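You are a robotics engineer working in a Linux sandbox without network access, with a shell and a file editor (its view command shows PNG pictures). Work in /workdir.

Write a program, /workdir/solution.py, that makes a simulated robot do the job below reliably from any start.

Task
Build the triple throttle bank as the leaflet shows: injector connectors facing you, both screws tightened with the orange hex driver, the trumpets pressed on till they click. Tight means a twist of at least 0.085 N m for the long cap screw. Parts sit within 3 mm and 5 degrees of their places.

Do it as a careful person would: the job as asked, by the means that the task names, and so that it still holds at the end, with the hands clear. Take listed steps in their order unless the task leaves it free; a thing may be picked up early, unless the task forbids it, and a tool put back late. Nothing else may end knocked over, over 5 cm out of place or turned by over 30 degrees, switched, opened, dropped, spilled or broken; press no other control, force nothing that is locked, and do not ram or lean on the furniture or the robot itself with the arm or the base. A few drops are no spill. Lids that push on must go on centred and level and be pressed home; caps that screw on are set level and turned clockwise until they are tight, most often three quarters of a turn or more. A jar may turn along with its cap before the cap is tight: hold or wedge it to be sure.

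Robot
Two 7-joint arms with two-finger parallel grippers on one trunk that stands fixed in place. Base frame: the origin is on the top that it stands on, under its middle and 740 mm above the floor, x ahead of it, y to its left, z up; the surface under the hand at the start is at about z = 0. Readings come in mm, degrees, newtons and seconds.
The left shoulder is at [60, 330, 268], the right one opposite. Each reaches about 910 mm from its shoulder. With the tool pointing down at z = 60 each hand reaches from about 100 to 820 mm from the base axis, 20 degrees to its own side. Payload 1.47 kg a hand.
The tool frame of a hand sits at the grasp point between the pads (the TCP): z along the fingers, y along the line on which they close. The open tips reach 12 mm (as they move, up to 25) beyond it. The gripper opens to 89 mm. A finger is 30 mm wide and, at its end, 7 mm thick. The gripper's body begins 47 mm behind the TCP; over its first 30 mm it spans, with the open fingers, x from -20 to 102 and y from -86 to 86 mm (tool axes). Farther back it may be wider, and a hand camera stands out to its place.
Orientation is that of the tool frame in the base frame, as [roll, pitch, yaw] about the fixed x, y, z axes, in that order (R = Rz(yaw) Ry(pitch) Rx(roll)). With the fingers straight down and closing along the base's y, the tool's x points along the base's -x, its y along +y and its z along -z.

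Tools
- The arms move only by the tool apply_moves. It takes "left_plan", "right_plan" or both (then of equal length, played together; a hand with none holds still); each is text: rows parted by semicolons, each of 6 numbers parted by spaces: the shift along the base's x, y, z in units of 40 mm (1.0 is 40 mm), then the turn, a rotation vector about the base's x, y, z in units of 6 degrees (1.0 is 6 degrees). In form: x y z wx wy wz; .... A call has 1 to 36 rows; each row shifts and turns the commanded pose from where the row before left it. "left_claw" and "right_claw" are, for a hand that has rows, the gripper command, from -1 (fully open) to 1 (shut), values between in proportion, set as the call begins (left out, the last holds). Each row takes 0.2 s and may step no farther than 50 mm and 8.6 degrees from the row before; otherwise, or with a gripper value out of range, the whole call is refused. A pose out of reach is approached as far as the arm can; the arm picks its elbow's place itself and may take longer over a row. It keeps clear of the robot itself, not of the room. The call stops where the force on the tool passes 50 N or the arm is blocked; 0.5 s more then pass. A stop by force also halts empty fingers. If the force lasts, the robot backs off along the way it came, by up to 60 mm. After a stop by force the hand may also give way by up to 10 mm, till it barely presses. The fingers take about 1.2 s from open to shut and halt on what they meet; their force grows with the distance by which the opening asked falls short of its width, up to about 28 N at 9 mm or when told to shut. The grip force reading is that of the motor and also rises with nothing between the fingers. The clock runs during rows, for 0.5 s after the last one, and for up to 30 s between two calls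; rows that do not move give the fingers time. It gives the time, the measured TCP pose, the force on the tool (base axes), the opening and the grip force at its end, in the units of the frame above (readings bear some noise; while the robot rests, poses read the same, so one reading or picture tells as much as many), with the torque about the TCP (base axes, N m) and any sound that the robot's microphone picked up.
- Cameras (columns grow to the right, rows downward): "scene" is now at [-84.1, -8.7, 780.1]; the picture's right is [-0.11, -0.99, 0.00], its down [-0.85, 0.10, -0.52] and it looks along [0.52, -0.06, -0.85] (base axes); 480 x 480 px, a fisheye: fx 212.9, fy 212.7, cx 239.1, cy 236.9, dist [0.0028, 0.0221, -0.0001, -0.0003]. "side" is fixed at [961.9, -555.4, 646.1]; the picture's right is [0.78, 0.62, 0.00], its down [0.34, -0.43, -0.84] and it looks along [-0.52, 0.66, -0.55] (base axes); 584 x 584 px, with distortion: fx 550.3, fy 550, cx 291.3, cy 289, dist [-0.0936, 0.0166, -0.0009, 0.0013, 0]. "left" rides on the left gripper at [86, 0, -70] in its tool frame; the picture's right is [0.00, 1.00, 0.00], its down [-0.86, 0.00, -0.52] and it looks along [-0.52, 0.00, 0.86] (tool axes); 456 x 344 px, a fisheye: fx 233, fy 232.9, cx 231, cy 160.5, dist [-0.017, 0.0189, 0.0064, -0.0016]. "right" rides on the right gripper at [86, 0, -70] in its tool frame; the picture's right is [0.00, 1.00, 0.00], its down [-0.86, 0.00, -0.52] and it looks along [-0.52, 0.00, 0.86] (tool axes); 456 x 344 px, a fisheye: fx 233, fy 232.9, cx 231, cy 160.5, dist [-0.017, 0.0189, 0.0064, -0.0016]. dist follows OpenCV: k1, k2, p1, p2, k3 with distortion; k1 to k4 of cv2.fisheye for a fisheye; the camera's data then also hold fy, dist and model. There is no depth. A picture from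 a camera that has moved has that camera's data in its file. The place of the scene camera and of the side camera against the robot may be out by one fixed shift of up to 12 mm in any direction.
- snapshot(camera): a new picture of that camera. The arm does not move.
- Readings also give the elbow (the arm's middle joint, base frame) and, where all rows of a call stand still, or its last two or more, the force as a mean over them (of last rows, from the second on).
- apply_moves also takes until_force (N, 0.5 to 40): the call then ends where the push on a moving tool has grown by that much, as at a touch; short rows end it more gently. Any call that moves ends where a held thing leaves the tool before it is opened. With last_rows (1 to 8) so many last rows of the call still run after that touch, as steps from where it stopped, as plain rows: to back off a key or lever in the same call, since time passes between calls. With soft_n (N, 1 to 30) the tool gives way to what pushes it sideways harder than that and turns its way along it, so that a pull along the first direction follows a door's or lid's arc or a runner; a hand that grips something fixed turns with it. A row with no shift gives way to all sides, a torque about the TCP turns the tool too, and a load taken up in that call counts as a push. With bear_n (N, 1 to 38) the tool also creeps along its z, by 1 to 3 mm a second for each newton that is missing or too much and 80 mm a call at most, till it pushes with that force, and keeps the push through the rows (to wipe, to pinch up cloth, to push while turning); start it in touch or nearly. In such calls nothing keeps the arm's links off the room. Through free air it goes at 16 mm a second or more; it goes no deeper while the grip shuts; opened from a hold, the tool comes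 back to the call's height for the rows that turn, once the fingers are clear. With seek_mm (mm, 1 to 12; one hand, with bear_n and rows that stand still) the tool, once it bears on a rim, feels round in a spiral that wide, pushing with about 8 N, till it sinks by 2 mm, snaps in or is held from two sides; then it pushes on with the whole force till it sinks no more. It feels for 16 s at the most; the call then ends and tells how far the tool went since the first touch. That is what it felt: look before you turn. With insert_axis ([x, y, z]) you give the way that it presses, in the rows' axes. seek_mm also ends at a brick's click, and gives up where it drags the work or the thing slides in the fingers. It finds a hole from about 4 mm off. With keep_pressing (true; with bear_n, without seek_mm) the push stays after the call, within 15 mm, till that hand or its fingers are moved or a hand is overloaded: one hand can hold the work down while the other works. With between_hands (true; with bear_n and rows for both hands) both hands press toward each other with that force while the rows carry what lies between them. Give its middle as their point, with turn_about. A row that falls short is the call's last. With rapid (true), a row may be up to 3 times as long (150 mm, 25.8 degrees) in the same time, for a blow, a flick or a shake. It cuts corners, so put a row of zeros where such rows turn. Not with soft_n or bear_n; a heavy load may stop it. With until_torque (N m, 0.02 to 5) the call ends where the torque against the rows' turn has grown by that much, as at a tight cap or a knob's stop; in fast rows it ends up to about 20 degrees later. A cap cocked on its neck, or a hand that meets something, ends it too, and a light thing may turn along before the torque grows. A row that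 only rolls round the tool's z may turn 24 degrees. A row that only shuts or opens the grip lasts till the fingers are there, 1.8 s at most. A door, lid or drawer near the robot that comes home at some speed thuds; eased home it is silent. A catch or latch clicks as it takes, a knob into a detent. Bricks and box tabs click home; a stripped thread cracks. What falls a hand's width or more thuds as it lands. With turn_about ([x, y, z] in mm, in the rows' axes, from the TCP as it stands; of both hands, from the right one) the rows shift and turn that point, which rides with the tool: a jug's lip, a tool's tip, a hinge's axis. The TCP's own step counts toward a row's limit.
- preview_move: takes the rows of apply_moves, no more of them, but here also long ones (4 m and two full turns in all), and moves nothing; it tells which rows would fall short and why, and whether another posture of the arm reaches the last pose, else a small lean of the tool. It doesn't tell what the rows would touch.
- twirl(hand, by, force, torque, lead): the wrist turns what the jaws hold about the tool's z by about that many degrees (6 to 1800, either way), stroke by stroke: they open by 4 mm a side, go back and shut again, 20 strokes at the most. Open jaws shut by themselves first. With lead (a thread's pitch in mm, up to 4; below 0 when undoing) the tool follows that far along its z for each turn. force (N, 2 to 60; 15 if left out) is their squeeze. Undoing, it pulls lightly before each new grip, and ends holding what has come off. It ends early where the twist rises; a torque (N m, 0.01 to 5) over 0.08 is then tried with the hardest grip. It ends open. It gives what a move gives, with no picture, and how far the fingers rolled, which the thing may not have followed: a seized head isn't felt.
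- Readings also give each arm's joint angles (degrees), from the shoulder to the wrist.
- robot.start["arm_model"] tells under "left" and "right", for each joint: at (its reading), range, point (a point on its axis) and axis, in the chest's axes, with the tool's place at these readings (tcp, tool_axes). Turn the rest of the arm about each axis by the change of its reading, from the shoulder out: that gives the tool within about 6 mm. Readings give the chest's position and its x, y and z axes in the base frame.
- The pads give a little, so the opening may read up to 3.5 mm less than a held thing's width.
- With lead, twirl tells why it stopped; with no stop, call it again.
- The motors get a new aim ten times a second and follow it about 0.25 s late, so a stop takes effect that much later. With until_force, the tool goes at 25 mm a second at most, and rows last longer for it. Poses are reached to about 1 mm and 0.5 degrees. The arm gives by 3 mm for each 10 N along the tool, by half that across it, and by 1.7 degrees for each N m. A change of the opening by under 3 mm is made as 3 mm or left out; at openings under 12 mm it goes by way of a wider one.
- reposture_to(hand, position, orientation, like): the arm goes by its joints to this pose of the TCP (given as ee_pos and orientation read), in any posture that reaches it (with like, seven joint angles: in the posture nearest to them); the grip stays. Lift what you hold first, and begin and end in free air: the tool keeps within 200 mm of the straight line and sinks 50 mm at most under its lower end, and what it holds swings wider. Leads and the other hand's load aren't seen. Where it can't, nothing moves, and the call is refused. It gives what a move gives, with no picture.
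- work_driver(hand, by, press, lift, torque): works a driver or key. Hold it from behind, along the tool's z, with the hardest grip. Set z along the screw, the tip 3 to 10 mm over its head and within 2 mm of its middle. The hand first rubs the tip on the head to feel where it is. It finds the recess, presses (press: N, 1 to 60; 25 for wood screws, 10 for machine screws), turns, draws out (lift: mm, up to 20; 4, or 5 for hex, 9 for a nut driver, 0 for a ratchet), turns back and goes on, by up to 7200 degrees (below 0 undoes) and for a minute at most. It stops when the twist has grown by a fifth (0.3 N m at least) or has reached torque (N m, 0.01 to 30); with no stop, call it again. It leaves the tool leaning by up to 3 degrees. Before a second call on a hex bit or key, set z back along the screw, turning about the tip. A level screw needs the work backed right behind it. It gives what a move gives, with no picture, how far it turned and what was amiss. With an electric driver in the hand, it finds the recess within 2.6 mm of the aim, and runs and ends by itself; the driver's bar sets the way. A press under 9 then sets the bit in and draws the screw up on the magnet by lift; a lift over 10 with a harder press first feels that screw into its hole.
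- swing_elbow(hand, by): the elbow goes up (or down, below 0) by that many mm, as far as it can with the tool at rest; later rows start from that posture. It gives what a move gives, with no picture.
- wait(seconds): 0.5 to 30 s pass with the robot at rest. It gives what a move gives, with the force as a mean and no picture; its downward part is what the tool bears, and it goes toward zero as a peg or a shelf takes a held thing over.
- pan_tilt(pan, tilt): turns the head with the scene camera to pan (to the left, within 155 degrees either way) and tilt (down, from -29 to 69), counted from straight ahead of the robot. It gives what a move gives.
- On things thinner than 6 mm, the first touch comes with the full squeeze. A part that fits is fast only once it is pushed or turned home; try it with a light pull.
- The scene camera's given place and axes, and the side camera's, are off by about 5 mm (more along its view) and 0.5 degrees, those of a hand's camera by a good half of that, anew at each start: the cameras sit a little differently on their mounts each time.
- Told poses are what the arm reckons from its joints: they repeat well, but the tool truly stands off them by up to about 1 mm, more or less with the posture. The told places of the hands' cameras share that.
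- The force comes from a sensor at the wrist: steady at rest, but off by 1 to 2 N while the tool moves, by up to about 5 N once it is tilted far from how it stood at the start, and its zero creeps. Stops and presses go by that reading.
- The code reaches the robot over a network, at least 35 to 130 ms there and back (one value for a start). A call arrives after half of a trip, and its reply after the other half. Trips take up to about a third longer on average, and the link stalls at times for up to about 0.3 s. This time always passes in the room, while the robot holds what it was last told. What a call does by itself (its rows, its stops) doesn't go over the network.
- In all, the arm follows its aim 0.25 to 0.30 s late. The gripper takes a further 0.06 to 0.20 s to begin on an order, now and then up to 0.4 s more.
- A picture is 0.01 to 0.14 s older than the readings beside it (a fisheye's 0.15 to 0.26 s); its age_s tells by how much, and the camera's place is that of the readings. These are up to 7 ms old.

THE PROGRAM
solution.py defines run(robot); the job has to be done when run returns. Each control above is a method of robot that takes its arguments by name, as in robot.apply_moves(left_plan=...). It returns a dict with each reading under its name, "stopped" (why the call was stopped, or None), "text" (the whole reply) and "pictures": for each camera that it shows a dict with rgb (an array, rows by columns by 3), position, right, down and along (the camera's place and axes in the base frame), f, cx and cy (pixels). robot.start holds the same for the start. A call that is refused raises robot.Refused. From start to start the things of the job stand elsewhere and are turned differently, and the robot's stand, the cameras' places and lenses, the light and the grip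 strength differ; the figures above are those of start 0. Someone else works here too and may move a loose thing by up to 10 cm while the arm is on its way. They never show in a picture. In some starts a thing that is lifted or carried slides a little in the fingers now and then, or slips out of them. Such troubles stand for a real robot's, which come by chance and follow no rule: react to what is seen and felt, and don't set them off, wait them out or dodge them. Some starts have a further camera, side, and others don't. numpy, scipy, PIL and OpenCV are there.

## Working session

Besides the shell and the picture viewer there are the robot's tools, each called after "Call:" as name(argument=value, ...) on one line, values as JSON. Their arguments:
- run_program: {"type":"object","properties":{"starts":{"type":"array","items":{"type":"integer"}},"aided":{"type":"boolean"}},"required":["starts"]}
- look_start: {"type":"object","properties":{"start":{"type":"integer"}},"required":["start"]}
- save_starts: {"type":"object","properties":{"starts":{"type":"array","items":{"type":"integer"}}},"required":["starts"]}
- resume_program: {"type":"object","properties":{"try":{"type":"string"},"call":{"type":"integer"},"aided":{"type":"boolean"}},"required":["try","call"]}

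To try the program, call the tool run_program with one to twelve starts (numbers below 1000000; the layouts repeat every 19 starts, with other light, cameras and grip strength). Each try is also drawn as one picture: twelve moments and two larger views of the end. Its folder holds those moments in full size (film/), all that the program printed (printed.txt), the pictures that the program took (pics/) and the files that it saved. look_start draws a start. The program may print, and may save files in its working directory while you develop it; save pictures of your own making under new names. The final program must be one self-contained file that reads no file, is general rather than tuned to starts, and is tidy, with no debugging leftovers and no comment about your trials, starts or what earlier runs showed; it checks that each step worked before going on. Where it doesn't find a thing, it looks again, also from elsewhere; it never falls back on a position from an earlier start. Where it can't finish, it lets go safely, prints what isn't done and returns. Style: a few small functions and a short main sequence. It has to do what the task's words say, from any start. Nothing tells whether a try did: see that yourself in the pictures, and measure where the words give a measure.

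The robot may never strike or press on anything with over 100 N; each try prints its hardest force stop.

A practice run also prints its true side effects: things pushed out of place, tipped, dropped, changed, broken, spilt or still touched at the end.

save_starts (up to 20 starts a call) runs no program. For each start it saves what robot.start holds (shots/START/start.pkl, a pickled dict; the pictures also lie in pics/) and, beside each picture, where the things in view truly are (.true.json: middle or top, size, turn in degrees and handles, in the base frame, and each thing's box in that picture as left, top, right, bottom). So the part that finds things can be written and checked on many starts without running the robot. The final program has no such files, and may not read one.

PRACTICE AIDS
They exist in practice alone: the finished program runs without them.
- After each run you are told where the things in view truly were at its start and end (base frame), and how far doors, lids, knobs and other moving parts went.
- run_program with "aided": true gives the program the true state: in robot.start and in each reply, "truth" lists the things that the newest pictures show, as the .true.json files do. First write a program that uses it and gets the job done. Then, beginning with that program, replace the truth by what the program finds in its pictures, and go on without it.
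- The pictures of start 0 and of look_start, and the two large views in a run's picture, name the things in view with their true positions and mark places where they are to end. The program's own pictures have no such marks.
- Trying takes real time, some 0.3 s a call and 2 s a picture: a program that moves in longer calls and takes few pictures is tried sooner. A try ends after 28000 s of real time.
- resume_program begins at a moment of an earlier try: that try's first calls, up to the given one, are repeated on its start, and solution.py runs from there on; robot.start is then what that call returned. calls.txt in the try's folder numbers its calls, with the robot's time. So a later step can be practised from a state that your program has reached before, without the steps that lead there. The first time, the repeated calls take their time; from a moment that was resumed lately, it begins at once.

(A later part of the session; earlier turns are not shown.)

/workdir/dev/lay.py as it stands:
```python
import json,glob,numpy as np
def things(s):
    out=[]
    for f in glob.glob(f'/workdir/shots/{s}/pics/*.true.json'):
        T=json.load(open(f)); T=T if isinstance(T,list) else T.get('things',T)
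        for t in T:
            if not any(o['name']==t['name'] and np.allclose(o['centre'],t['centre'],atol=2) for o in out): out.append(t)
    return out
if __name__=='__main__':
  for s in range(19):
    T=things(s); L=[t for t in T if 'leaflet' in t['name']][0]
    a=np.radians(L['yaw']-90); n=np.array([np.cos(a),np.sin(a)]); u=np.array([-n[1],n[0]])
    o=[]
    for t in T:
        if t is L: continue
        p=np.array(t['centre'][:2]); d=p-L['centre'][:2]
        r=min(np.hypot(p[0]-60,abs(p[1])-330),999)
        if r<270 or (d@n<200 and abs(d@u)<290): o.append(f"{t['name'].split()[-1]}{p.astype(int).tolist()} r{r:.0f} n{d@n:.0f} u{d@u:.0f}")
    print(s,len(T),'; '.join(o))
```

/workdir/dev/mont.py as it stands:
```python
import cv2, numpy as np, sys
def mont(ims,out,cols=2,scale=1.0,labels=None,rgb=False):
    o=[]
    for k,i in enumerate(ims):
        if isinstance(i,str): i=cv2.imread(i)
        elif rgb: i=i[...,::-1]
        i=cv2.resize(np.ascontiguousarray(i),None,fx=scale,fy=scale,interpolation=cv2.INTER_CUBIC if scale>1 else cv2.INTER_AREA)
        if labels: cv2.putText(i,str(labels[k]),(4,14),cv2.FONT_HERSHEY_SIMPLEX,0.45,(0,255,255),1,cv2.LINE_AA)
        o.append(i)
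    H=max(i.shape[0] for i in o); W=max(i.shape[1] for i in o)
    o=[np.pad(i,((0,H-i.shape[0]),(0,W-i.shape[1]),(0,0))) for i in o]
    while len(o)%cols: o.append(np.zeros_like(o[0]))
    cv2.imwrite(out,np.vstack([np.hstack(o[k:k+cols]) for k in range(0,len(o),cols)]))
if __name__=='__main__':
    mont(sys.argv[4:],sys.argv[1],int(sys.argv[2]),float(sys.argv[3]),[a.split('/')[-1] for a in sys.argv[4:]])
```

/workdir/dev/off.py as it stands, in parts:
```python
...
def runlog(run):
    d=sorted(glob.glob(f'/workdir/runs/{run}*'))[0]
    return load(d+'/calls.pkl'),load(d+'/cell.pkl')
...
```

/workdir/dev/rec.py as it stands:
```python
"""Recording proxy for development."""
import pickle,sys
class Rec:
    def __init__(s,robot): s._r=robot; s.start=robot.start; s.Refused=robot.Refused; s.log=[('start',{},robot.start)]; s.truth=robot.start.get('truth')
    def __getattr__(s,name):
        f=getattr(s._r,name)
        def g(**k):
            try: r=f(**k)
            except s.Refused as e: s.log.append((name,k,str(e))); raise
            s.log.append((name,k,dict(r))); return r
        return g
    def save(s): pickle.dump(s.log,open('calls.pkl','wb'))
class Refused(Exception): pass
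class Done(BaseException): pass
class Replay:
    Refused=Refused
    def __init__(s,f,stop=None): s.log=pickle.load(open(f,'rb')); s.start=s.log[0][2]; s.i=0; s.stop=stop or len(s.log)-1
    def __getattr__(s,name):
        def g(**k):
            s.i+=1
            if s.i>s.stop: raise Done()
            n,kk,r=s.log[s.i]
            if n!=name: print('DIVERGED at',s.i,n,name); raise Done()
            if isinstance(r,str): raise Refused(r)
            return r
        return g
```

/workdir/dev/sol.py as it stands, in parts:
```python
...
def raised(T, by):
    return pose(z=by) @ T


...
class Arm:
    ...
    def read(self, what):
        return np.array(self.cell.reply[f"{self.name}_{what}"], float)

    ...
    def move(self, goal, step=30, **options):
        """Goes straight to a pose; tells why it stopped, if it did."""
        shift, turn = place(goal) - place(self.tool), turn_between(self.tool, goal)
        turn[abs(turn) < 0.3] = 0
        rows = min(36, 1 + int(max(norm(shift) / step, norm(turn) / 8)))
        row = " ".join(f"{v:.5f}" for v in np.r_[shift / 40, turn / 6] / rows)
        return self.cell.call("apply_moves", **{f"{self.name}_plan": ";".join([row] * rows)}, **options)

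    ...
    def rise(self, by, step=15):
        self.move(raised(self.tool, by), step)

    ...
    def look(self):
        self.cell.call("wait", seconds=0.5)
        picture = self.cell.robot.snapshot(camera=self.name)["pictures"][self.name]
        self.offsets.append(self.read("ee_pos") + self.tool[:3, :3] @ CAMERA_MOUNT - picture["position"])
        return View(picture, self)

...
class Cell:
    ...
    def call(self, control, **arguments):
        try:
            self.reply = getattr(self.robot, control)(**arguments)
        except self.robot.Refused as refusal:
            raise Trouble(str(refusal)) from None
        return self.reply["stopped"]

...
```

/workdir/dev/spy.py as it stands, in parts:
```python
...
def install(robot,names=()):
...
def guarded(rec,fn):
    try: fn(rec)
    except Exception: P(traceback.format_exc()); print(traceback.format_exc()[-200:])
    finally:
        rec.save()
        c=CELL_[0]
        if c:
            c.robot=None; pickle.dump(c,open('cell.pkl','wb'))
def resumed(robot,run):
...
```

```bash
cd /workdir && cat dev/spy.py dev/off.py dev/tr.sh dev/build.py; ls runs | tail -20; ls dev
```

```text
"""Debug tracing by monkeypatching."""
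import sol, numpy as np, functools, traceback, pickle
from sol import *
from rec import Rec
np.set_printoptions(precision=1,suppress=True,linewidth=170)
LOG=open('trace.txt','w'); DEPTH=[0]; CELL_=[None]
def P(*a): print('  '*DEPTH[0]+' '.join(str(x) for x in a),file=LOG,flush=True)
def fmt(v):
    if isinstance(v,sol.Part): return f'{v.kind.name}{fmt(v.pose)} s{v.score:.2f}'
    if isinstance(v,np.ndarray) and v.shape==(4,4):
        tilt=np.degrees(np.arccos(min(1,abs(v[2,2]))))
        return f'[{v[0,3]:.1f} {v[1,3]:.1f} {v[2,3]:.1f} h{heading(v):.1f}'+(f' t{tilt:.1f}]' if tilt>0.3 else ']')
    if isinstance(v,(sol.Arm,sol.Kind)): return v.name
    if isinstance(v,(sol.Cell,sol.View)): return ''
    if isinstance(v,(tuple,list)): return '('+' '.join(fmt(x) for x in v)+')'
    if isinstance(v,float): return f'{v:.2f}'
    return str(v)
def trace(owner,name,nest=True):
    f=getattr(owner,name)
    @functools.wraps(f)
    def g(*a,**k):
        if nest: P('>',name,*[fmt(x) for x in a]); DEPTH[0]+=1
        try: r=f(*a,**k)
        except Trouble as e: P('!',name,e); raise
        finally:
            if nest: DEPTH[0]-=1
        if nest:
            if r is not None: P('<',name,fmt(r))
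        else: P('=',name,*[fmt(x) for x in a[:2]],'->',fmt(r))
        return r
    setattr(owner,name,g)
SKIP=('left','right','chest','head','text','truth','pictures','clock','arm_model','stops so far','stopped in')
def install(robot,names=()):
    rec=Rec(robot); old=sol.Cell.call
    def call(s,control,**k):
        CELL_[0]=s
        try: r=old(s,control,**k)
        except Trouble as e: P('REFUSED',control,k,e); raise
        if control=='wait': return r
        h=k.get('hand') or ('left' if 'left_plan' in k else 'right'); a=s.arms[h=='left']; R=s.reply
        extra={x:v for x,v in R.items() if not x.startswith(SKIP) and v is not None}
        opt={x:v for x,v in k.items() if not x.endswith('plan') and x not in('hand','position','orientation','like')}
        P(f'#{len(rec.log)-1} {R["clock"]:.0f}s',control[:5],h[0],fmt(a.tool),'F',a.read('contact_force'),'w',a.width,opt or '',extra or '')
        return r
    sol.Cell.call=call
    oldlook=sol.Arm.look
    def look(s):
        v=oldlook(s); T=rec.log[-1][2].get('truth') or []
        near=[t for t in T if np.hypot(*(np.array(t['centre'][:2])-place(s.tool)[:2]))<45]
        if s.held:
            k=s.held.kind; C=s.carried.pose; mid=apply(C,{'injector':(7,0,34),'rail':(11,11.5,16)}.get(k.name,(0,0,k.height/2)))
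            c=[t for t in T if t['name'].endswith(k.name)]
            if c:
                t=min(c,key=lambda t:norm(t['centre']-mid))
                P(f'#{len(rec.log)-1} HELD',k.name,'err(tool)',(t['centre']-mid)@s.tool[:3,:3],'tilt',t['tilt'],'dyaw',round(wrap(t['yaw']-90-heading(C))) if not k.round else '','w',s.width)
                return v
        near=[t for t in near if np.hypot(*(np.array(t['centre'][:2])-place(s.tool)[:2]))<30]
        P(f'#{len(rec.log)-1} look',*[f"TRUE {t['name'].split()[-1]} {t['centre']} y{t['yaw']} t{t['tilt']}" for t in near])
        return v
    sol.Arm.look=look
    for n in ('fit_part','fit_body'): trace(sol,n,False)
    oldfit=sol.fit
    def fit(views,e,colour,T,fr,axes=None,reach=6,lens=0):
        r=oldfit(views,e,colour,T,fr,axes,reach,lens)
        if reach==12: P('SLIDE',(place(r[0])-place(T))@views[0].tool[:3,:3],f'tilt {turn_between(T,r[0])@views[0].tool[:3,1]:.1f} s{r[1]:.2f}')
        return r
    sol.fit=fit
    sol.print=lambda *a: (P('PRINT',*a),print(*a))
    for n in ('fetch','sight','close_in','take','put_back','check_hold','recover','offer','feel_in','press','let_go','confirm','twist','face_connector',*names):
        if hasattr(sol,n): trace(sol,n)
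    if hasattr(sol,'STEPS'): sol.STEPS[:]=[(getattr(sol,f.__name__,f),*r) for f,*r in sol.STEPS]
    return rec
def guarded(rec,fn):
    try: fn(rec)
    except Exception: P(traceback.format_exc()); print(traceback.format_exc()[-200:])
    finally:
        rec.save()
        c=CELL_[0]
        if c:
            c.robot=None; pickle.dump(c,open('cell.pkl','wb'))
def resumed(robot,run):
    import glob
    c=pickle.load(open(sorted(glob.glob(f'/workdir/runs/{run}*'))[0]+'/cell.pkl','rb'))
    c.robot=robot; c.reply=robot.start
    K={k.name:k for k in vars(sol).values() if isinstance(k,sol.Kind)}
    fix=lambda p: p and p._replace(kind=K[p.kind.name])
    c.parts=[fix(p) for p in c.parts]; c.built=[fix(p) for p in c.built]
    for a in c.arms: a.held=fix(a.held)
    c.update_obstacles(); return c
import sys,pickle; sys.path.insert(0,'/workdir/dev')
import build
from sol import *
from mont import mont
from lay import things
np.set_printoptions(precision=1,suppress=True,linewidth=170)
def load(f): return pickle.load(open(f,'rb'))
class FakeArm:
    def __init__(s): s.lens_fix=np.eye(4)
def views(f):
    arms={'left':FakeArm(),'right':FakeArm()}; out=[]
    for d in load(f):
        h=d['cam']
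        if h not in arms: continue
        a=arms[h]; a.tool=pose(*d[h+'_pos']); a.tool[:3,:3]=d[h+'_R']; a.width=d[h+'_w']
        v=View(d,a); v.tag=d['tag']; v.hand=h; out.append(v)
    return out
def show(v,pts=None,scale=4,gain=1.5,pad=14,box=None):
    im=cv2.resize(np.clip(v.rgb*gain,0,255).astype(np.uint8),None,fx=scale,fy=scale,interpolation=cv2.INTER_CUBIC)
    if pts is not None and len(pts):
        uv=v.project(pts)
        for u,w in (uv+.5)*scale-.5: cv2.circle(im,(int(round(u)),int(round(w))),1,(255,255,0),-1)
        if box is None: box=np.r_[np.maximum(uv.min(0)-pad,0),uv.max(0)+pad].astype(int)
    if box is not None and len(box): im=im[box[1]*scale:box[3]*scale,box[0]*scale:box[2]*scale]
    return im
from rec import Replay,Done
import sol
def replay(run,fn=None,stop=None):
    r=Replay(f'/workdir/runs/{run}/calls.pkl',stop); V=[]; c=Cell(r); old=Arm.look
    def look(s):
        v=old(s); v.i=r.i; v.hand=s.name; V.append(v); return v
    Arm.look=look
    try: (fn or Cell.survey)(c)
    except Done: pass
    finally: Arm.look=old
    return c,V
def closeups(f):
    out={}
    for name,p,h,tool,pic,fix in load(f):
        a=FakeArm(); a.lens_fix=fix; a.tool=tool; a.width=88.7
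        out.setdefault(name,(p,[]))[1].append(View(pic,a))
    return out
import glob,functools
@functools.lru_cache(4)
def runlog(run):
    d=sorted(glob.glob(f'/workdir/runs/{run}*'))[0]
    return load(d+'/calls.pkl'),load(d+'/cell.pkl')
def view_at(run,i):
    L,c=runlog(run); h=L[i][1]['camera']; a=c.arms[h=='left']
    j=i
    while h+'_ee_pos' not in L[j][2]: j-=1
    c.reply=L[j][2]; return View(L[i][2]['pictures'][h],a)
def truth_at(run,i,name,near=None):
    L,c=runlog(run); v=view_at(run,i); near=place(v.tool)[:2] if near is None else near
    return min([t for t in L[i][2]['truth'] if name in t['name']],key=lambda t:norm(np.array(t['centre'][:2])-near))
def overlay(v,p,scale=5,**k): return show(v,apply(p.pose,p.kind.edges(v,p.pose).mean(1)),scale,**k)
#!/bin/bash
# usage: tr.sh [run] pattern-from nlines
d=$(ls -d /workdir/runs/${1}* | head -1); sed -n "/$2/,\$p" $d/trace.txt | head -${3:-80} | sed "s/{'until_force': \([0-9]*\)}/uf\1/; s/{'[a-z]*_claw': \(.\{3,4\}\)[0-9]*}/claw\1/; s/'stopped': .stopped in row [0-9]* ([a-z]* hand): the force on the tool changed by as much.*tool got./TOUCH/; s/ apply / /; s/^ *//" | cut -c1-${4:-190}
import glob
open('/workdir/dev/sol.py','w').write(''.join(open(f).read() for f in sorted(glob.glob('/workdir/src/*.py'))).rstrip()+'\n')
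013_start4
014_start4
015_start4
016_start4
017_start4
018_start4
019_start4
020_start4
021_start4
022_start4
023_start4
024_start0
024_start1
024_start10
024_start3
025_start0
026_start0
026_start1
026_start10
026_start3
__pycache__
build.py
e1.py
exp.py
fitbody.py
kin.py
lay.py
mont.py
off.py
reach.py
rec.py
show.py
sol.py
spy.py
t1.py
t10.py
t11.py
t12.py
t13.py
t14.py
t15.py
t16.py
t17.py
t18.py
t19.py
t2.py
t3.py
t4.py
t5.py
t6.py
t7.py
t8.py
t9.py
tr.sh
vis.py
xlib.py
```

View /workdir/start0/pics/000_scene.png

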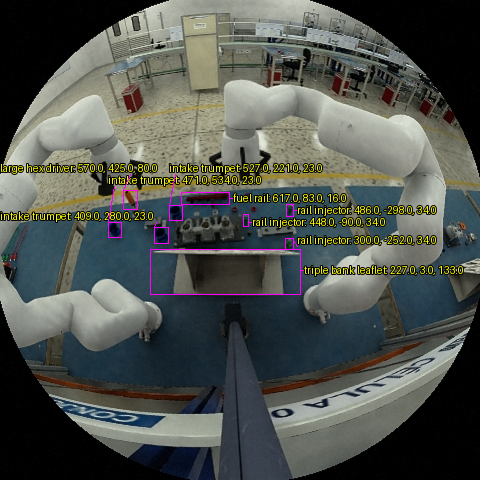

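```bash
cd /workdir && for s in 10 3 0; do echo == $s; grep -n "PRINT\|50 N\|100 N\|passed\|over " runs/026_start$s/trace.txt | cut -c1-260; done
```

```text
== 10
94:  #84 110s apply r [452.2 -102.8 79.2 h-0.3] F [-1.6 -1.3  4.4] w 0.0 {'until_force': 20} {'stopped': 'stopped in row 20 (right hand): the force on the tool passed its limit at 100 N (the readings are from after the stop); the commanded pose is now the meas
766:PRINT Trouble: the screw is not tight.
767:> recover 
848:PRINT Trouble: the screw is not tight.
849:> recover 
1223:> recover 
== 3
166:  #134 175s apply r [451.5 -24.3 80.1 h0.1] F [-1.3 -1.5  4.6] w 0.0 {'until_force': 26} {'stopped': 'stopped in row 19 (right hand): the force on the tool passed its limit at 50 N (the readings are from after the stop); the commanded pose is now the measu
727:PRINT Trouble: the screw is not tight.
728:> recover 
898:PRINT Trouble: the connector does not face the front.
899:> recover 
1003:PRINT Trouble: the trumpet did not click.
1004:> recover 
1050:PRINT Trouble: no trumpet could be picked up.
1051:> recover 
1104:PRINT Trouble: no trumpet could be picked up.
1105:> recover 
1158:PRINT Trouble: no trumpet could be picked up.
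1159:> recover 
1212:PRINT Trouble: no trumpet could be picked up.
1213:> recover 
1266:PRINT Trouble: no trumpet could be picked up.
1267:PRINT Not done: the trumpets
1268:> recover 
== 0
99:  #87 123s apply r [451.0 -4.2 79.5 h-14.8] F [-1.1 -0.6  3.1] w 0.0 {'until_force': 26} {'stopped': 'stopped in row 20 (right hand): the force on the tool passed its limit at 50 N (the readings are from after the stop); the commanded pose is now the measur
237:  #182 247s apply r [451.5 157.2 79.0 h0.3] F [-0.6 -0.4  4. ] w 0.0 {'until_force': 20} {'stopped': 'stopped in row 18 (right hand): the force on the tool passed its limit at 50 N (the readings are from after the stop); the commanded pose is now the measu
835:PRINT Trouble: the connector does not face the front.
836:> recover 
891:PRINT Trouble: the connector does not face the front.
892:> recover 
941:PRINT Trouble: the connector does not face the front.
942:> recover 
988:PRINT Trouble: the connector does not face the front.
989:> recover 
1048:PRINT Trouble: the connector does not face the front.
1049:> recover 
1205:PRINT Trouble: the trumpet did not click.
1206:> recover 
1276:PRINT Trouble: no trumpet could be picked up.
1277:> recover 
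1353:PRINT Trouble: no trumpet could be picked up.
1354:> recover 
1430:PRINT Trouble: no trumpet could be picked up.
1431:> recover 
1507:PRINT Trouble: no trumpet could be picked up.
1508:> recover 
1584:PRINT Trouble: no trumpet could be picked up.
1585:PRINT Not done: the trumpets
1586:> recover 
```

```bash
cd /workdir && for s in 10 3 0; do echo == $s; grep -A3 "> press" runs/026_start$s/trace.txt | grep "^ *#" | sed "s/{'until_force': \([0-9]*\)}/uf\1/; s/'stopped': .stopped in row \([0-9]*\) ([a-z]* hand): the force on the tool changed by as much.*tool got./TOUCH row \1/; s/ apply / /; s/^ *//" | grep uf | cut -c1-250; done
```

```text
== 10
#84 110s r [452.2 -102.8 79.2 h-0.3] F [-1.6 -1.3  4.4] w 0.0 uf20 {'stopped': 'stopped in row 20 (right hand): the force on the tool passed its limit at 100 N (the readings are from after the stop); the commanded pose is now the measured one'}
#115 150s r [450.0 -25.2 81.2 h0.0] F [-1.6 -2.   3.6] w 0.0 uf20 {TOUCH row 21}
#117 155s r [450.1 -23.9 79.6 h0.0] F [-0.2 -1.   3.9] w 0.0 uf26 {TOUCH row 22}
#184 249s r [451.1 54.6 80.3 h-0.2] F [-0.2 -0.3  2.4] w 0.0 uf20 {TOUCH row 22}
#853 1539s l [400.7 -25.5 145.7 h0.0] F [ 0.8 -0.7 -0.6] w 44.0 uf24 {TOUCH row 13, 'heard': 'snap'}
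#898 1592s l [400.4 54.7 141.6 h-0.2] F [-0.6 -0.1  0.1] w 52.8 uf24 {TOUCH row 12, 'heard': 'snap'}
== 3
#88 115s r [450.4 -105.3 82.2 h-0.2] F [-2.2 -0.9  3.9] w 0.0 uf20 {TOUCH row 17}
#90 121s r [451.8 -104.8 80.2 h-0.2] F [-1.6 -1.1  5.6] w 0.0 uf26 {TOUCH row 21}
#132 170s r [450.2 -24.6 81.8 h0.1 t0.7] F [-1.7 -1.7  4.6] w 0.0 uf20 {TOUCH row 20}
#134 175s r [451.5 -24.3 80.1 h0.1] F [-1.3 -1.5  4.6] w 0.0 uf26 {'stopped': 'stopped in row 19 (right hand): the force on the tool passed its limit at 50 N (the readings are from after the stop); the commanded pose is now the measured one'}
#177 225s r [444.7 54.4 81.4 h0.1 t0.3] F [-1.1 -1.9  3.4] w 0.0 uf20 {TOUCH row 20}
#179 230s r [444.1 55.6 79.9 h0.1] F [-1.6 -1.9  3.3] w 0.0 uf26 {TOUCH row 21}
#727 1360s l [401.6 -106.3 137.6 h0.2 t0.5] F [-2.6  4.4 15.5] w 52.0 uf24 
#730 1364s l [401.6 -106.6 135.3 h0.3 t0.9] F [-1.4  3.2 17.5] w 52.0 uf30 
#733 1370s l [401.7 -106.7 131.5 h0.3 t0.7] F [-1.9  4.7 17.4] w 52.0 uf36 
#736 1374s l [401.5 -106.8 130.3 h0.2 t0.7] F [-1.9  4.6 17.2] w 51.7 uf40 
== 0
#85 118s r [450.3 -4.5 80.8 h-14.9] F [-1.6 -1.2  4.4] w 0.0 uf20 {TOUCH row 21}
#87 123s r [451.0 -4.2 79.5 h-14.8] F [-1.1 -0.6  3.1] w 0.0 uf26 {'stopped': 'stopped in row 20 (right hand): the force on the tool passed its limit at 50 N (the readings are from after the stop); the commanded pose is now the measured one'}
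#126 169s r [449.9 75.8 81.5 h15.2] F [-1.  -0.6  1.9] w 0.0 uf20 {TOUCH row 20}
#128 175s r [449.7 75.4 81.5 h15.2] F [-0.6 -0.6  2. ] w 0.0 uf26 {TOUCH row 20}
#130 181s r [450.1 76.0 79.5 h15.2] F [-0.4  0.2  2.8] w 0.0 uf32 {TOUCH row 23}
#182 247s r [451.5 157.2 79.0 h0.3] F [-0.6 -0.4  4. ] w 0.0 uf20 {'stopped': 'stopped in row 18 (right hand): the force on the tool passed its limit at 50 N (the readings are from after the stop); the commanded pose is now the measured one'}
#856 1443s l [400.6 -7.0 144.8 h0.0] F [-2.1 -1.8  2.9] w 38.8 uf24 {TOUCH row 13, 'heard': 'snap'}
#898 1500s l [402.3 73.1 136.0 h-0.3 t1.0] F [-2.9  0.8 17.6] w 52.1 uf24 
#901 1505s l [402.2 72.8 133.7 h-0.2 t1.0] F [-2.2  1.7 17.4] w 52.1 uf30 
#904 1510s l [402.6 72.9 130.6 h-0.2 t1.1] F [-2.6  0.5 17.5] w 51.7 uf36 
#907 1515s l [402.5 72.8 129.0 h-0.2 t1.0] F [-2.   1.9 17.1] w 51.7 uf40 
```

```bash
cd /workdir && sed -n 50,105p runs/026_start10/trace.txt | sed "s/{'until_force': \([0-9]*\)}/uf\1/; s/{'[a-z]*_claw': \(.\{3,4\}\)[0-9]*}/claw\1/; s/'stopped': .stopped in row [0-9]* ([a-z]* hand): the force on the tool changed by as much.*tool got./TOUCH/; s/ apply / /; s/^ *//" | cut -c1-200; python3 - <<'E'
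import sys; sys.path.insert(0,'/workdir/dev')
from off import *
L,c=runlog('026_start10')
print(L[84][1]); print(L[84][2]['text'])
print([t for t in L[88][2]['truth'] if 'seal' in t['name']] if 'truth' in L[88][2] else L[88][2].keys())
E
cat dev/rec.py; sed -n 78,90p runs/026_start10/calls.txt | cut -c1-200
```

```text
= fit_body (    ) [450.1 -25.4 0.0 h-0.0] -> ([450.1 -25.4 0.0 h-0.0] 0.90)
#57 71s repos l [419.6 468.9 319.7 h0.0] F [ 0.   0.1 -0.4] w 88.8  
> fetch  seal
> sight right seal[567.7 -289.7 0.0 h0.0] s0.51
#58 76s repos r [567.6 -289.1 166.9 h60.0] F [-0.1 -0.2 -0.1] w 88.8  
#60 look TRUE seal [569.0, -290.0, 6.0] y-114.0 t0
= fit_part () seal[567.7 -291.1 0.0 h0.0] s0.71 -> seal[567.7 -291.3 -0.0 h-0.0] s1.00
< sight seal[567.7 -291.3 -0.0 h-0.0] s1.00
> close_in right seal[567.7 -291.3 -0.0 h-0.0] s1.00 [0.0 -0.0 31.5 h-45.0]
#61 79s r [567.6 -289.2 166.8 h60.0] F [ 0.  -0.3 -0.2] w 34.0 claw0.23 
#62 82s repos r [567.9 -291.7 110.2 h-44.8] F [ 0.  -0.1  0.1] w 34.0  
#64 look TRUE seal [569.0, -290.0, 6.0] y-114.0 t0
= fit_part () seal[567.7 -291.3 -0.0 h-0.0] s1.00 -> seal[568.1 -290.5 -0.0 h-0.0] s1.00
#65 86s r [568.0 -290.6 46.0 h-45.3] F [-0.1 -0.5  0.1] w 34.0 uf8 
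#67 look TRUE seal [569.0, -290.0, 6.0] y-114.0 t0
= fit_part () seal[568.1 -290.5 -0.0 h-0.0] s1.00 -> seal[568.1 -290.7 -0.0 h-0.0] s1.00
< close_in seal[568.1 -290.7 -0.0 h-0.0] s1.00
> take right seal[568.1 -290.7 -0.0 h-0.0] s1.00 [0.0 -0.0 31.5 h-45.0]
#68 88s r [568.1 -290.7 31.6 h-45.2] F [-0.3 -0.4  0. ] w 34.0 uf8 
#69 89s r [568.1 -289.8 32.0 h-45.2] F [-0.5 -0.3  0.8] w 22.0 claw0.52 
#71 look TRUE seal [569.0, -290.0, 6.0] y-114.0 t0
= fit_part () seal[568.1 -290.7 -0.0 h-0.0] s1.00 -> seal[567.6 -290.7 -0.0 h-0.0] s0.87
#72 92s r [567.7 -289.8 41.4 h-45.3] F [ 0.3 -0.5 -0.3] w 22.0  
#73 93s r [568.1 -290.2 111.6 h-45.3] F [ 0.1 -0.4 -0.2] w 22.0  
< fetch right
> offer right [0.0 -80.0 45.0 h0.0] 4
#74 95s repos r [449.5 -103.7 121.0 h-0.3 t0.3] F [-0.3 -0.2  0.2] w 22.0  
#75 96s r [449.5 -105.4 99.3 h-0.3 t0.4] F [-0.1 -0.2 -0.2] w 22.0 uf8 
> check_hold right
#77 HELD seal err(tool) [ 0.3 -1.3 -0. ] tilt 0 dyaw  w 22.0
SLIDE [-0.2  0.2  0.4] tilt 0.0 s0.93
< check_hold 
= fit_body () [450.0 -25.8 0.0 h-0.1] -> ([449.9 -25.7 0.0 h-0.1] 0.80)
< offer [449.4 -104.7 77.0 h-0.3]
> feel_in right [449.4 -104.7 77.0 h-0.3] 4 9 4
#78 98s r [449.9 -104.9 84.7 h-0.3 t0.5] F [-0.4 -0.4 -0.2] w 22.0 uf8 
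#79 99s r [449.7 -104.8 84.7 h-0.3 t0.5] F [-0.4 -0.4 -0.1] w 22.0 uf8 
#80 102s r [449.8 -104.1 77.2 h-0.3 t0.5] F [ 0.4 -0.2 -0.9] w 22.0 uf4 {TOUCH}
> let_go right 14
#81 103s r [449.5 -104.1 78.3 h-0.3 t0.5] F [ 0.  -0.5 -0.3] w 30.8 claw0.30 
#82 104s r [449.4 -104.4 92.1 h-0.3 t0.4] F [ 0.3 -0.2  0. ] w 30.8  
< let_go seal[450.0 -105.2 45.2 h44.9] s1.00
#83 105s r [449.4 -104.4 92.0 h-0.3 t0.4] F [ 0.3 -0.2  0. ] w 0.0 claw1.0 
> press right 57 20
#84 110s r [452.2 -102.8 79.2 h-0.3] F [-1.6 -1.3  4.4] w 0.0 uf20 {'stopped': 'stopped in row 20 (right hand): the force on the tool passed its limit at 100 N (the readings are from after the stop); 
< press 54.96
#85 111s r [452.2 -102.6 87.9 h-0.3] F [ 0.2 -0.2 -0.1] w 0.0  
#86 112s r [452.0 -102.3 118.3 h-0.3] F [ 0.1 -0.2 -0.3] w 0.0  
> confirm right seal [0.0 -80.0 45.0 h0.0]
#88 look TRUE seal [450.0, -105.0, 51.0] y-70.0 t0
= fit_part () seal[449.9 -105.8 45.0 h-0.1] s1.00 -> seal[449.2 -105.8 45.2 h-0.1] s0.98
> fetch  seal
> sight right seal[540.0 -240.3 0.0 h0.0] s0.72
#89 116s repos r [539.7 -238.4 166.6 h0.1] F [ 0.  -0.4  0.1] w 0.0  
#91 look TRUE seal [541.0, -240.0, 6.0] y-88.0 t0
= fit_part () seal[540.6 -239.8 -0.0 h0.0] s0.71 -> seal[540.4 -239.8 -0.0 h-0.0] s1.00
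{'right_plan': '0.00000 0.00000 -0.02909 0.00000 0.00000 0.00000;0.00000 0.00000 -0.02909 0.00000 0.00000 0.00000;0.00000 0.00000 -0.02909 0.00000 0.00000 0.00000;0.00000 0.00000 -0.02909 0.00000 0.00000 0.00000;0.00000 0.00000 -0.02909 0.00000 0.00000 0.00000;0.00000 0.00000 -0.02909 0.00000 0.00000 0.00000;0.00000 0.00000 -0.02909 0.00000 0.00000 0.00000;0.00000 0.00000 -0.02909 0.00000 0.00000 0.00000;0.00000 0.00000 -0.02909 0.00000 0.00000 0.00000;0.00000 0.00000 -0.02909 0.00000 0.00000 0.00000;0.00000 0.00000 -0.02909 0.00000 0.00000 0.00000;0.00000 0.00000 -0.02909 0.00000 0.00000 0.00000;0.00000 0.00000 -0.02909 0.00000 0.00000 0.00000;0.00000 0.00000 -0.02909 0.00000 0.00000 0.00000;0.00000 0.00000 -0.02909 0.00000 0.00000 0.00000;0.00000 0.00000 -0.02909 0.00000 0.00000 0.00000;0.00000 0.00000 -0.02909 0.00000 0.00000 0.00000;0.00000 0.00000 -0.02909 0.00000 0.00000 0.00000;0.00000 0.00000 -0.02909 0.00000 0.00000 0.00000;0.00000 0.00000 -0.02909 0.00000 0.00000 0.00000;0.00000 0.00000 -0.02909 0.00000 0.00000 0.00000;0.00000 0.00000 -0.02909 0.00000 0.00000 0.00000;0.00000 0.00000 -0.02909 0.00000 0.00000 0.00000', 'until_force': 20}
clock: 109.6
left_ee_pos: [420.2, 469.0, 320.0]
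left_orientation: [-179.9, 0.0, 0.1]
left_contact_force: [-0.1, 0.0, -0.2]
left_wrist_torque: [0.01, -0.02, 0.0]
left_width: 88.8
left_grip_force: 0.1
left_joint angles: [29.1, -25.4, -40.6, 119.7, -16.5, 80.5, -5.8]
left_elbow: [-2.1, 402.8, 549.9]
right_ee_pos: [452.0, -103.2, 79.2]
right_orientation: [179.9, 0.0, -0.3]
right_contact_force: [-1.6, -1.3, 4.4]
right_wrist_torque: [0.06, 0.08, 0.01]
right_width: 0.0
right_grip_force: 21.4
right_joint angles: [29.9, 10.3, 0.2, 131.4, -0.2, 38.4, 30.5]
right_elbow: [149.9, -278.0, 547.0]
right joints allow a turn about the tool's z of: [150.0, -210.0]
chest position: [0.1, -0.2, 268.0]
chest axes: [[1.0, 0.0, 0.0001], [0.0, 1.0, 0.0], [-0.0001, 0.0, 1.0]]
head pan, tilt: [-6.3, 47.3]
stops so far: 1, the hardest at 100 N
stopped in row 20 (right hand): the force on the tool passed its limit at 100 N (the readings are from after the stop); the commanded pose is now the measured one
[{'name': 'seat seal', 'centre': [541.0, -240.0, 6.0], 'size': [25.0, 25.0, 12.0], 'yaw': -88.0, 'tilt': 0, 'foot_top_z': [0.0, 12.0]}, {'name': 'seat seal', 'centre': [193.0, -354.0, 6.0], 'size': [25.0, 25.0, 12.0], 'yaw': 89.0, 'tilt': 0, 'foot_top_z': [0.0, 12.0]}, {'name': 'seat seal', 'centre': [450.0, -105.0, 51.0], 'size': [25.0, 25.0, 12.0], 'yaw': -70.0, 'tilt': 0, 'foot_top_z': [45.0, 57.0]}]
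"""Recording proxy for development."""
import pickle,sys
class Rec:
    def __init__(s,robot): s._r=robot; s.start=robot.start; s.Refused=robot.Refused; s.log=[('start',{},robot.start)]; s.truth=robot.start.get('truth')
    def __getattr__(s,name):
        f=getattr(s._r,name)
        def g(**k):
            try: r=f(**k)
            except s.Refused as e: s.log.append((name,k,str(e))); raise
            s.log.append((name,k,dict(r))); return r
        return g
    def save(s): pickle.dump(s.log,open('calls.pkl','wb'))
class Refused(Exception): pass
class Done(BaseException): pass
class Replay:
    Refused=Refused
    def __init__(s,f,stop=None): s.log=pickle.load(open(f,'rb')); s.start=s.log[0][2]; s.i=0; s.stop=stop or len(s.log)-1
    def __getattr__(s,name):
        def g(**k):
            s.i+=1
            if s.i>s.stop: raise Done()
            n,kk,r=s.log[s.i]
            if n!=name: print('DIVERGED at',s.i,n,name); raise Done()
            if isinstance(r,str): raise Refused(r)
            return r
        return g
78 98.5 s apply_moves
79 99.3 s apply_moves
80 101.6 s apply_moves
81 102.8 s apply_moves
82 103.7 s apply_moves
83 105.1 s apply_moves
84 109.6 s apply_moves
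85 111.1 s apply_moves
86 112.3 s apply_moves
87 113.4 s wait
88 113.4 s snapshot
89 115.5 s reposture_to
90 116.6 s wait
```

```bash
cd /workdir && cat > solution.py <<'E'
import sys; sys.path.insert(0,'/workdir/dev')
import sol, spy
from sol import *
def main(robot):
    c=spy.resumed(robot,'026_start10'); a=c.arms[0]; a.held=None
    a.move(raised(a.tool,-8))
    for i in range(22):
        s=c.call('apply_moves',right_plan='0 0 -0.025 0 0 0;0 0 0 0 0 0;0 0 0 0 0 0')
        if s or a.read('contact_force')[2]>36: break
    a.rise(40); a.look()
def run(robot): spy.guarded(spy.install(robot), main)
E
python3 dev/build.py
```

```text
(no output)
```

Call:
resume_program(try="026_start10", call=83, aided=true)

```text
start 10: the program ran to its end; ended at 134 s after 26 calls; force stops 0; side effects: none; picture: runs/027_start10/film.png
truly, at the start (base frame, mm): seat seal middle [541.0, -240.0, 6.0], turned -88.0 degrees; rail injector middle [249.0, -178.0, 34.0], turned 154.0 degrees; seat seal middle [193.0, -354.0, 6.0], turned 89.0 degrees; rail injector middle [498.0, -17.0, 34.0], turned -68.0 degrees; seat seal middle [569.0, -290.0, 6.0], turned -114.0 degrees; rail injector middle [300.0, -314.0, 34.0], turned -60.0 degrees; rail spacer middle [573.0, -333.0, 15.0], turned 56.0 degrees; rail spacer middle [501.0, -461.0, 15.0], turned -169.0 degrees; fuel rail middle [604.0, -3.0, 16.0], turned 88.0 degrees; long cap screw middle [490.0, 203.0, 30.0], turned 90.0 degrees; long cap screw middle [490.0, 247.0, 30.0], turned 90.0 degrees; intake trumpet middle [598.0, 170.0, 23.0], turned 25.0 degrees; intake trumpet middle [412.0, 244.0, 23.0], turned 167.0 degrees; intake trumpet middle [361.0, 462.0, 23.0], turned -47.0 degrees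; large hex driver middle [570.0, 325.0, 80.0], turned 90.0 degrees; triple bank leaflet middle [232.0, 81.0, 133.0], turned 91.0 degrees
truly, at the end (base frame, mm): seat seal middle [541.0, -240.0, 6.0], turned -88.0 degrees; rail injector middle [249.0, -178.0, 34.0], turned 154.0 degrees; seat seal middle [193.0, -354.0, 6.0], turned 89.0 degrees; rail injector middle [498.0, -17.0, 34.0], turned -68.0 degrees; seat seal middle [450.0, -105.0, 51.0], turned -70.0 degrees; rail injector middle [300.0, -314.0, 34.0], turned -60.0 degrees; rail spacer middle [573.0, -333.0, 15.0], turned 56.0 degrees; rail spacer middle [501.0, -461.0, 15.0], turned -169.0 degrees; fuel rail middle [604.0, -3.0, 16.0], turned 88.0 degrees; long cap screw middle [490.0, 203.0, 30.0], turned 90.0 degrees; long cap screw middle [490.0, 247.0, 30.0], turned 90.0 degrees; intake trumpet middle [598.0, 170.0, 23.0], turned 25.0 degrees; intake trumpet middle [412.0, 244.0, 23.0], turned 167.0 degrees; intake trumpet middle [361.0, 462.0, 23.0], turned -47.0 degrees; triple bank leaflet middle [232.0, 81.0, 133.0], turned 91.0 degrees; large hex driver middle [570.0, 325.0, 80.0], turned 90.0 degrees
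```

```bash
cd /workdir && cut -c1-200 runs/027_start10/trace.txt
```

```text
#1 106s apply r [449.0 -104.8 83.9 h-0.3 t0.4] F [ 0.1 -0.1 -0.2] w 0.0  
#2 107s apply r [449.1 -104.7 82.9 h-0.3 t0.5] F [-0.1 -0.1 -0.1] w 0.0  
#3 108s apply r [449.1 -104.7 81.9 h-0.3 t0.4] F [ 0.  -0.5  0.1] w 0.0  
#4 109s apply r [449.2 -104.6 81.7 h-0.3 t0.4] F [-0.4 -0.6  2.1] w 0.0  
#5 111s apply r [449.3 -104.6 81.6 h-0.3 t0.4] F [-1.5 -1.4  4.8] w 0.0  
#6 112s apply r [449.4 -104.6 81.5 h-0.3 t0.5] F [-2.3 -1.9  6.8] w 0.0  
#7 113s apply r [449.4 -104.7 81.2 h-0.3 t0.5] F [-2.7 -1.9  7.2] w 0.0  
#8 114s apply r [449.5 -104.8 80.7 h-0.3 t0.5] F [-3.1 -2.4  8.3] w 0.0  
#9 115s apply r [449.4 -104.8 80.2 h-0.3 t0.5] F [-3.3 -2.3  8.4] w 0.0  
#10 116s apply r [449.5 -104.7 79.1 h-0.3 t0.4] F [-3.4 -2.6  9.1] w 0.0  
#11 118s apply r [449.5 -104.7 78.7 h-0.3 t0.4] F [-3.9 -2.6  9.4] w 0.0  
#12 119s apply r [449.6 -104.5 77.6 h-0.3 t0.4] F [-3.7 -2.9 11. ] w 0.0  
#13 120s apply r [449.7 -104.4 77.3 h-0.3 t0.4] F [-3.1 -3.4 12.1] w 0.0  
#14 121s apply r [449.7 -104.4 77.2 h-0.3 t0.4] F [-3.4 -3.6 12.7] w 0.0  
#15 122s apply r [450.0 -104.5 77.2 h-0.3 t0.4] F [-4.3 -4.  14.7] w 0.0  
#16 124s apply r [450.0 -104.5 77.0 h-0.3 t0.4] F [-5.4 -4.7 16.9] w 0.0  
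#17 125s apply r [450.0 -104.5 76.8 h-0.3 t0.4] F [-6.4 -5.1 19.2] w 0.0  
#18 126s apply r [449.9 -104.4 76.6 h-0.3 t0.4] F [-7.5 -5.9 21.4] w 0.0  
#19 127s apply r [449.9 -104.4 76.6 h-0.3 t0.4] F [-7.5 -5.9 21.5] w 0.0  
#20 128s apply r [450.0 -104.4 76.4 h-0.3 t0.4] F [-8.5 -6.5 23.6] w 0.0  
#21 130s apply r [450.0 -104.3 76.3 h-0.3 t0.4] F [-9.4 -7.2 25.9] w 0.0  
#22 131s apply r [450.0 -104.4 76.1 h-0.3 t0.4] F [-10.5  -7.8  28.1] w 0.0  
#23 132s apply r [450.2 -104.3 75.8 h-0.3 t0.4] F [-11.5  -8.3  30.3] w 0.0  
#24 133s apply r [448.9 -104.9 101.5 h-0.3 t0.4] F [-0.1 -0.2  0.1] w 0.0  
#26 look TRUE seal [450.0, -105.0, 51.0] y-70.0 t0
```

```bash
cd /workdir && cat > solution.py <<'E'
import sys; sys.path.insert(0,'/workdir/dev')
import sol, spy
from sol import *
def main(robot):
    c=spy.resumed(robot,'026_start10'); a=c.arms[0]; a.held=None
    a.move(raised(a.tool,-8)); a.look()
    def st(d): return c.call('apply_moves',right_plan=f'0 0 {d/40} 0 0 0;0 0 0 0 0 0;0 0 0 0 0 0')
    for i in range(10):
        st(-2)
        if i in (3,6,9): a.look()
    for i in range(10): st(2)
    a.look()
    for i in range(10): st(-2)
    a.rise(40); a.look()
def run(robot): spy.guarded(spy.install(robot), main)
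E
```

```text
(no output)
```

Call:
resume_program(try="026_start10", call=83, aided=true)

```text
start 10: the program ran to its end; ended at 149 s after 44 calls; force stops 2, the hardest at 50 N; side effects: none; picture: runs/028_start10/film.png
truly, at the start (base frame, mm): seat seal middle [541.0, -240.0, 6.0], turned -88.0 degrees; rail injector middle [249.0, -178.0, 34.0], turned 154.0 degrees; seat seal middle [193.0, -354.0, 6.0], turned 89.0 degrees; rail injector middle [498.0, -17.0, 34.0], turned -68.0 degrees; seat seal middle [569.0, -290.0, 6.0], turned -114.0 degrees; rail injector middle [300.0, -314.0, 34.0], turned -60.0 degrees; rail spacer middle [573.0, -333.0, 15.0], turned 56.0 degrees; rail spacer middle [501.0, -461.0, 15.0], turned -169.0 degrees; fuel rail middle [604.0, -3.0, 16.0], turned 88.0 degrees; long cap screw middle [490.0, 203.0, 30.0], turned 90.0 degrees; long cap screw middle [490.0, 247.0, 30.0], turned 90.0 degrees; intake trumpet middle [598.0, 170.0, 23.0], turned 25.0 degrees; intake trumpet middle [412.0, 244.0, 23.0], turned 167.0 degrees; intake trumpet middle [361.0, 462.0, 23.0], turned -47.0 degrees; large hex driver middle [570.0, 325.0, 80.0], turned 90.0 degrees; triple bank leaflet middle [232.0, 81.0, 133.0], turned 91.0 degrees
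truly, at the end (base frame, mm): seat seal middle [541.0, -240.0, 6.0], turned -88.0 degrees; rail injector middle [249.0, -178.0, 34.0], turned 154.0 degrees; seat seal middle [193.0, -354.0, 6.0], turned 89.0 degrees; rail injector middle [498.0, -17.0, 34.0], turned -68.0 degrees; seat seal middle [450.0, -105.0, 51.0], turned -70.0 degrees; rail injector middle [300.0, -314.0, 34.0], turned -60.0 degrees; rail spacer middle [573.0, -333.0, 15.0], turned 56.0 degrees; rail spacer middle [501.0, -461.0, 15.0], turned -169.0 degrees; fuel rail middle [604.0, -3.0, 16.0], turned 88.0 degrees; long cap screw middle [490.0, 203.0, 30.0], turned 90.0 degrees; long cap screw middle [490.0, 247.0, 30.0], turned 90.0 degrees; intake trumpet middle [598.0, 170.0, 23.0], turned 25.0 degrees; intake trumpet middle [412.0, 244.0, 23.0], turned 167.0 degrees; intake trumpet middle [361.0, 462.0, 23.0], turned -47.0 degrees; triple bank leaflet middle [232.0, 81.0, 133.0], turned 91.0 degrees; large hex driver middle [570.0, 325.0, 80.0], turned 90.0 degrees
```

```bash
cd /workdir && cut -c1-200 runs/028_start10/trace.txt; python3 - <<'E'
import sys; sys.path.insert(0,'/workdir/dev')
from off import *
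L,c=runlog('028_start10')
ims=[]
for i,(n,k,r) in enumerate(L):
    if n=='snapshot':
        rgb=r['pictures']['right']['rgb']; ims.append(cv2.resize(np.clip(rgb[130:290,150:310]*1.4,0,255).astype(np.uint8),None,fx=2.5,fy=2.5,interpolation=cv2.INTER_CUBIC))
im=np.vstack([np.hstack(ims[:3]),np.hstack(ims[3:6])])
cv2.imwrite('my/seal_press.png',im[...,::-1])
E
```

```text
#1 106s apply r [448.9 -104.8 83.9 h-0.3 t0.5] F [-0.1 -0.2 -0.2] w 0.0  
#3 look TRUE seal [450.0, -105.0, 52.0] y-70.0 t0
#4 108s apply r [448.9 -104.8 82.3 h-0.3 t0.5] F [ 0.1 -0.6  0. ] w 0.0  
#5 109s apply r [449.2 -104.6 81.9 h-0.3 t0.4] F [-0.9 -1.2  3.3] w 0.0  
#6 111s apply r [449.4 -104.4 81.6 h-0.3 t0.5] F [-3.5 -2.6  7.9] w 0.0  
#7 112s apply r [449.4 -104.6 80.8 h-0.3 t0.5] F [-4.1 -3.1  9.4] w 0.0  
#9 look TRUE seal [450.0, -105.0, 51.0] y-70.0 t0
#10 114s apply r [449.9 -104.3 78.5 h-0.3 t0.4] F [-4.6 -4.  13.9] w 0.0  
#11 115s apply r [450.2 -104.3 77.8 h-0.3] F [-3.3 -3.9 12.7] w 0.0  
#12 116s apply r [451.0 -104.1 79.3 h-0.3 t0.4] F [-1.2 -0.9  4.5] w 0.0  {'stopped': 'stopped in row 3 (right hand): the force on the tool passed its limit at 50 N (the readings are from after the st
#14 look TRUE seal [450.0, -105.0, 50.0] y-70.0 t0
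#15 118s apply r [451.0 -104.1 79.1 h-0.3 t0.4] F [-1.5 -2.   7.8] w 0.0  
#16 120s apply r [451.0 -103.9 78.1 h-0.3 t0.4] F [-2.1 -2.5  9.7] w 0.0  
#17 121s apply r [450.8 -104.1 77.3 h-0.3 t0.4] F [-3.7 -3.5 13.1] w 0.0  
#19 look TRUE seal [450.0, -105.0, 49.0] y-70.0 t0
#20 123s apply r [450.7 -104.0 78.1 h-0.3 t0.4] F [-2.6 -3.  10.7] w 0.0  
#21 124s apply r [450.7 -104.0 78.5 h-0.3 t0.4] F [-1.8 -2.5  9. ] w 0.0  
#22 126s apply r [450.8 -103.7 79.7 h-0.3 t0.4] F [-0.1 -1.6  5.2] w 0.0  
#23 127s apply r [451.0 -104.0 80.5 h-0.3 t0.4] F [-1.1 -1.4  4.6] w 0.0  
#24 128s apply r [450.4 -104.2 81.6 h-0.3 t0.5] F [ 0.  -0.6 -0.3] w 0.0  
#25 129s apply r [450.4 -104.2 83.4 h-0.3 t0.4] F [ 0.  -0.3  0.3] w 0.0  
#26 130s apply r [450.5 -104.2 85.3 h-0.3 t0.4] F [ 0.1 -0.4 -0.1] w 0.0  
#27 132s apply r [450.6 -104.2 87.3 h-0.3 t0.4] F [-0.1 -0.5 -0.3] w 0.0  
#28 133s apply r [450.4 -104.2 89.3 h-0.3 t0.5] F [-0.1 -0.5 -0.1] w 0.0  
#29 134s apply r [450.5 -104.3 91.2 h-0.3 t0.4] F [-0.2 -0.6 -0.1] w 0.0  
#31 look TRUE seal [450.0, -105.0, 51.0] y-70.0 t0
#32 136s apply r [450.4 -104.3 89.0 h-0.3 t0.5] F [-0.3 -0.4 -0.2] w 0.0  
#33 137s apply r [450.6 -104.5 87.1 h-0.3 t0.5] F [ 0.  -0.3 -0.3] w 0.0  
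#34 138s apply r [450.3 -104.2 85.2 h-0.3 t0.5] F [-0.1 -0.4  0.1] w 0.0  
#35 140s apply r [450.7 -104.3 82.9 h-0.3 t0.5] F [ 0.  -0.4  0.1] w 0.0  
#36 141s apply r [450.7 -104.3 81.0 h-0.3 t0.5] F [-0.1 -0.6  0. ] w 0.0  
#37 142s apply r [450.8 -104.2 80.9 h-0.3 t0.4] F [-0.3 -0.6  2.2] w 0.0  
#38 143s apply r [450.9 -104.1 80.6 h-0.3 t0.5] F [-2.2 -1.8  6.8] w 0.0  
#39 144s apply r [450.8 -104.2 79.4 h-0.2 t0.5] F [-3.4 -2.5  9.1] w 0.0  
#40 146s apply r [451.2 -104.0 79.4 h-0.3 t0.4] F [-0.5 -0.5  4. ] w 0.0  {'stopped': 'stopped in row 3 (right hand): the force on the tool passed its limit at 50 N (the readings are from after the st
#41 147s apply r [451.3 -104.0 79.4 h-0.3 t0.4] F [-1.9 -1.1  6.4] w 0.0  
#42 148s apply r [451.1 -103.8 115.8 h-0.3 t0.4] F [-0.2 -0.4  0.2] w 0.0  
#44 look TRUE seal [450.0, -105.0, 51.0] y-70.0 t0
```

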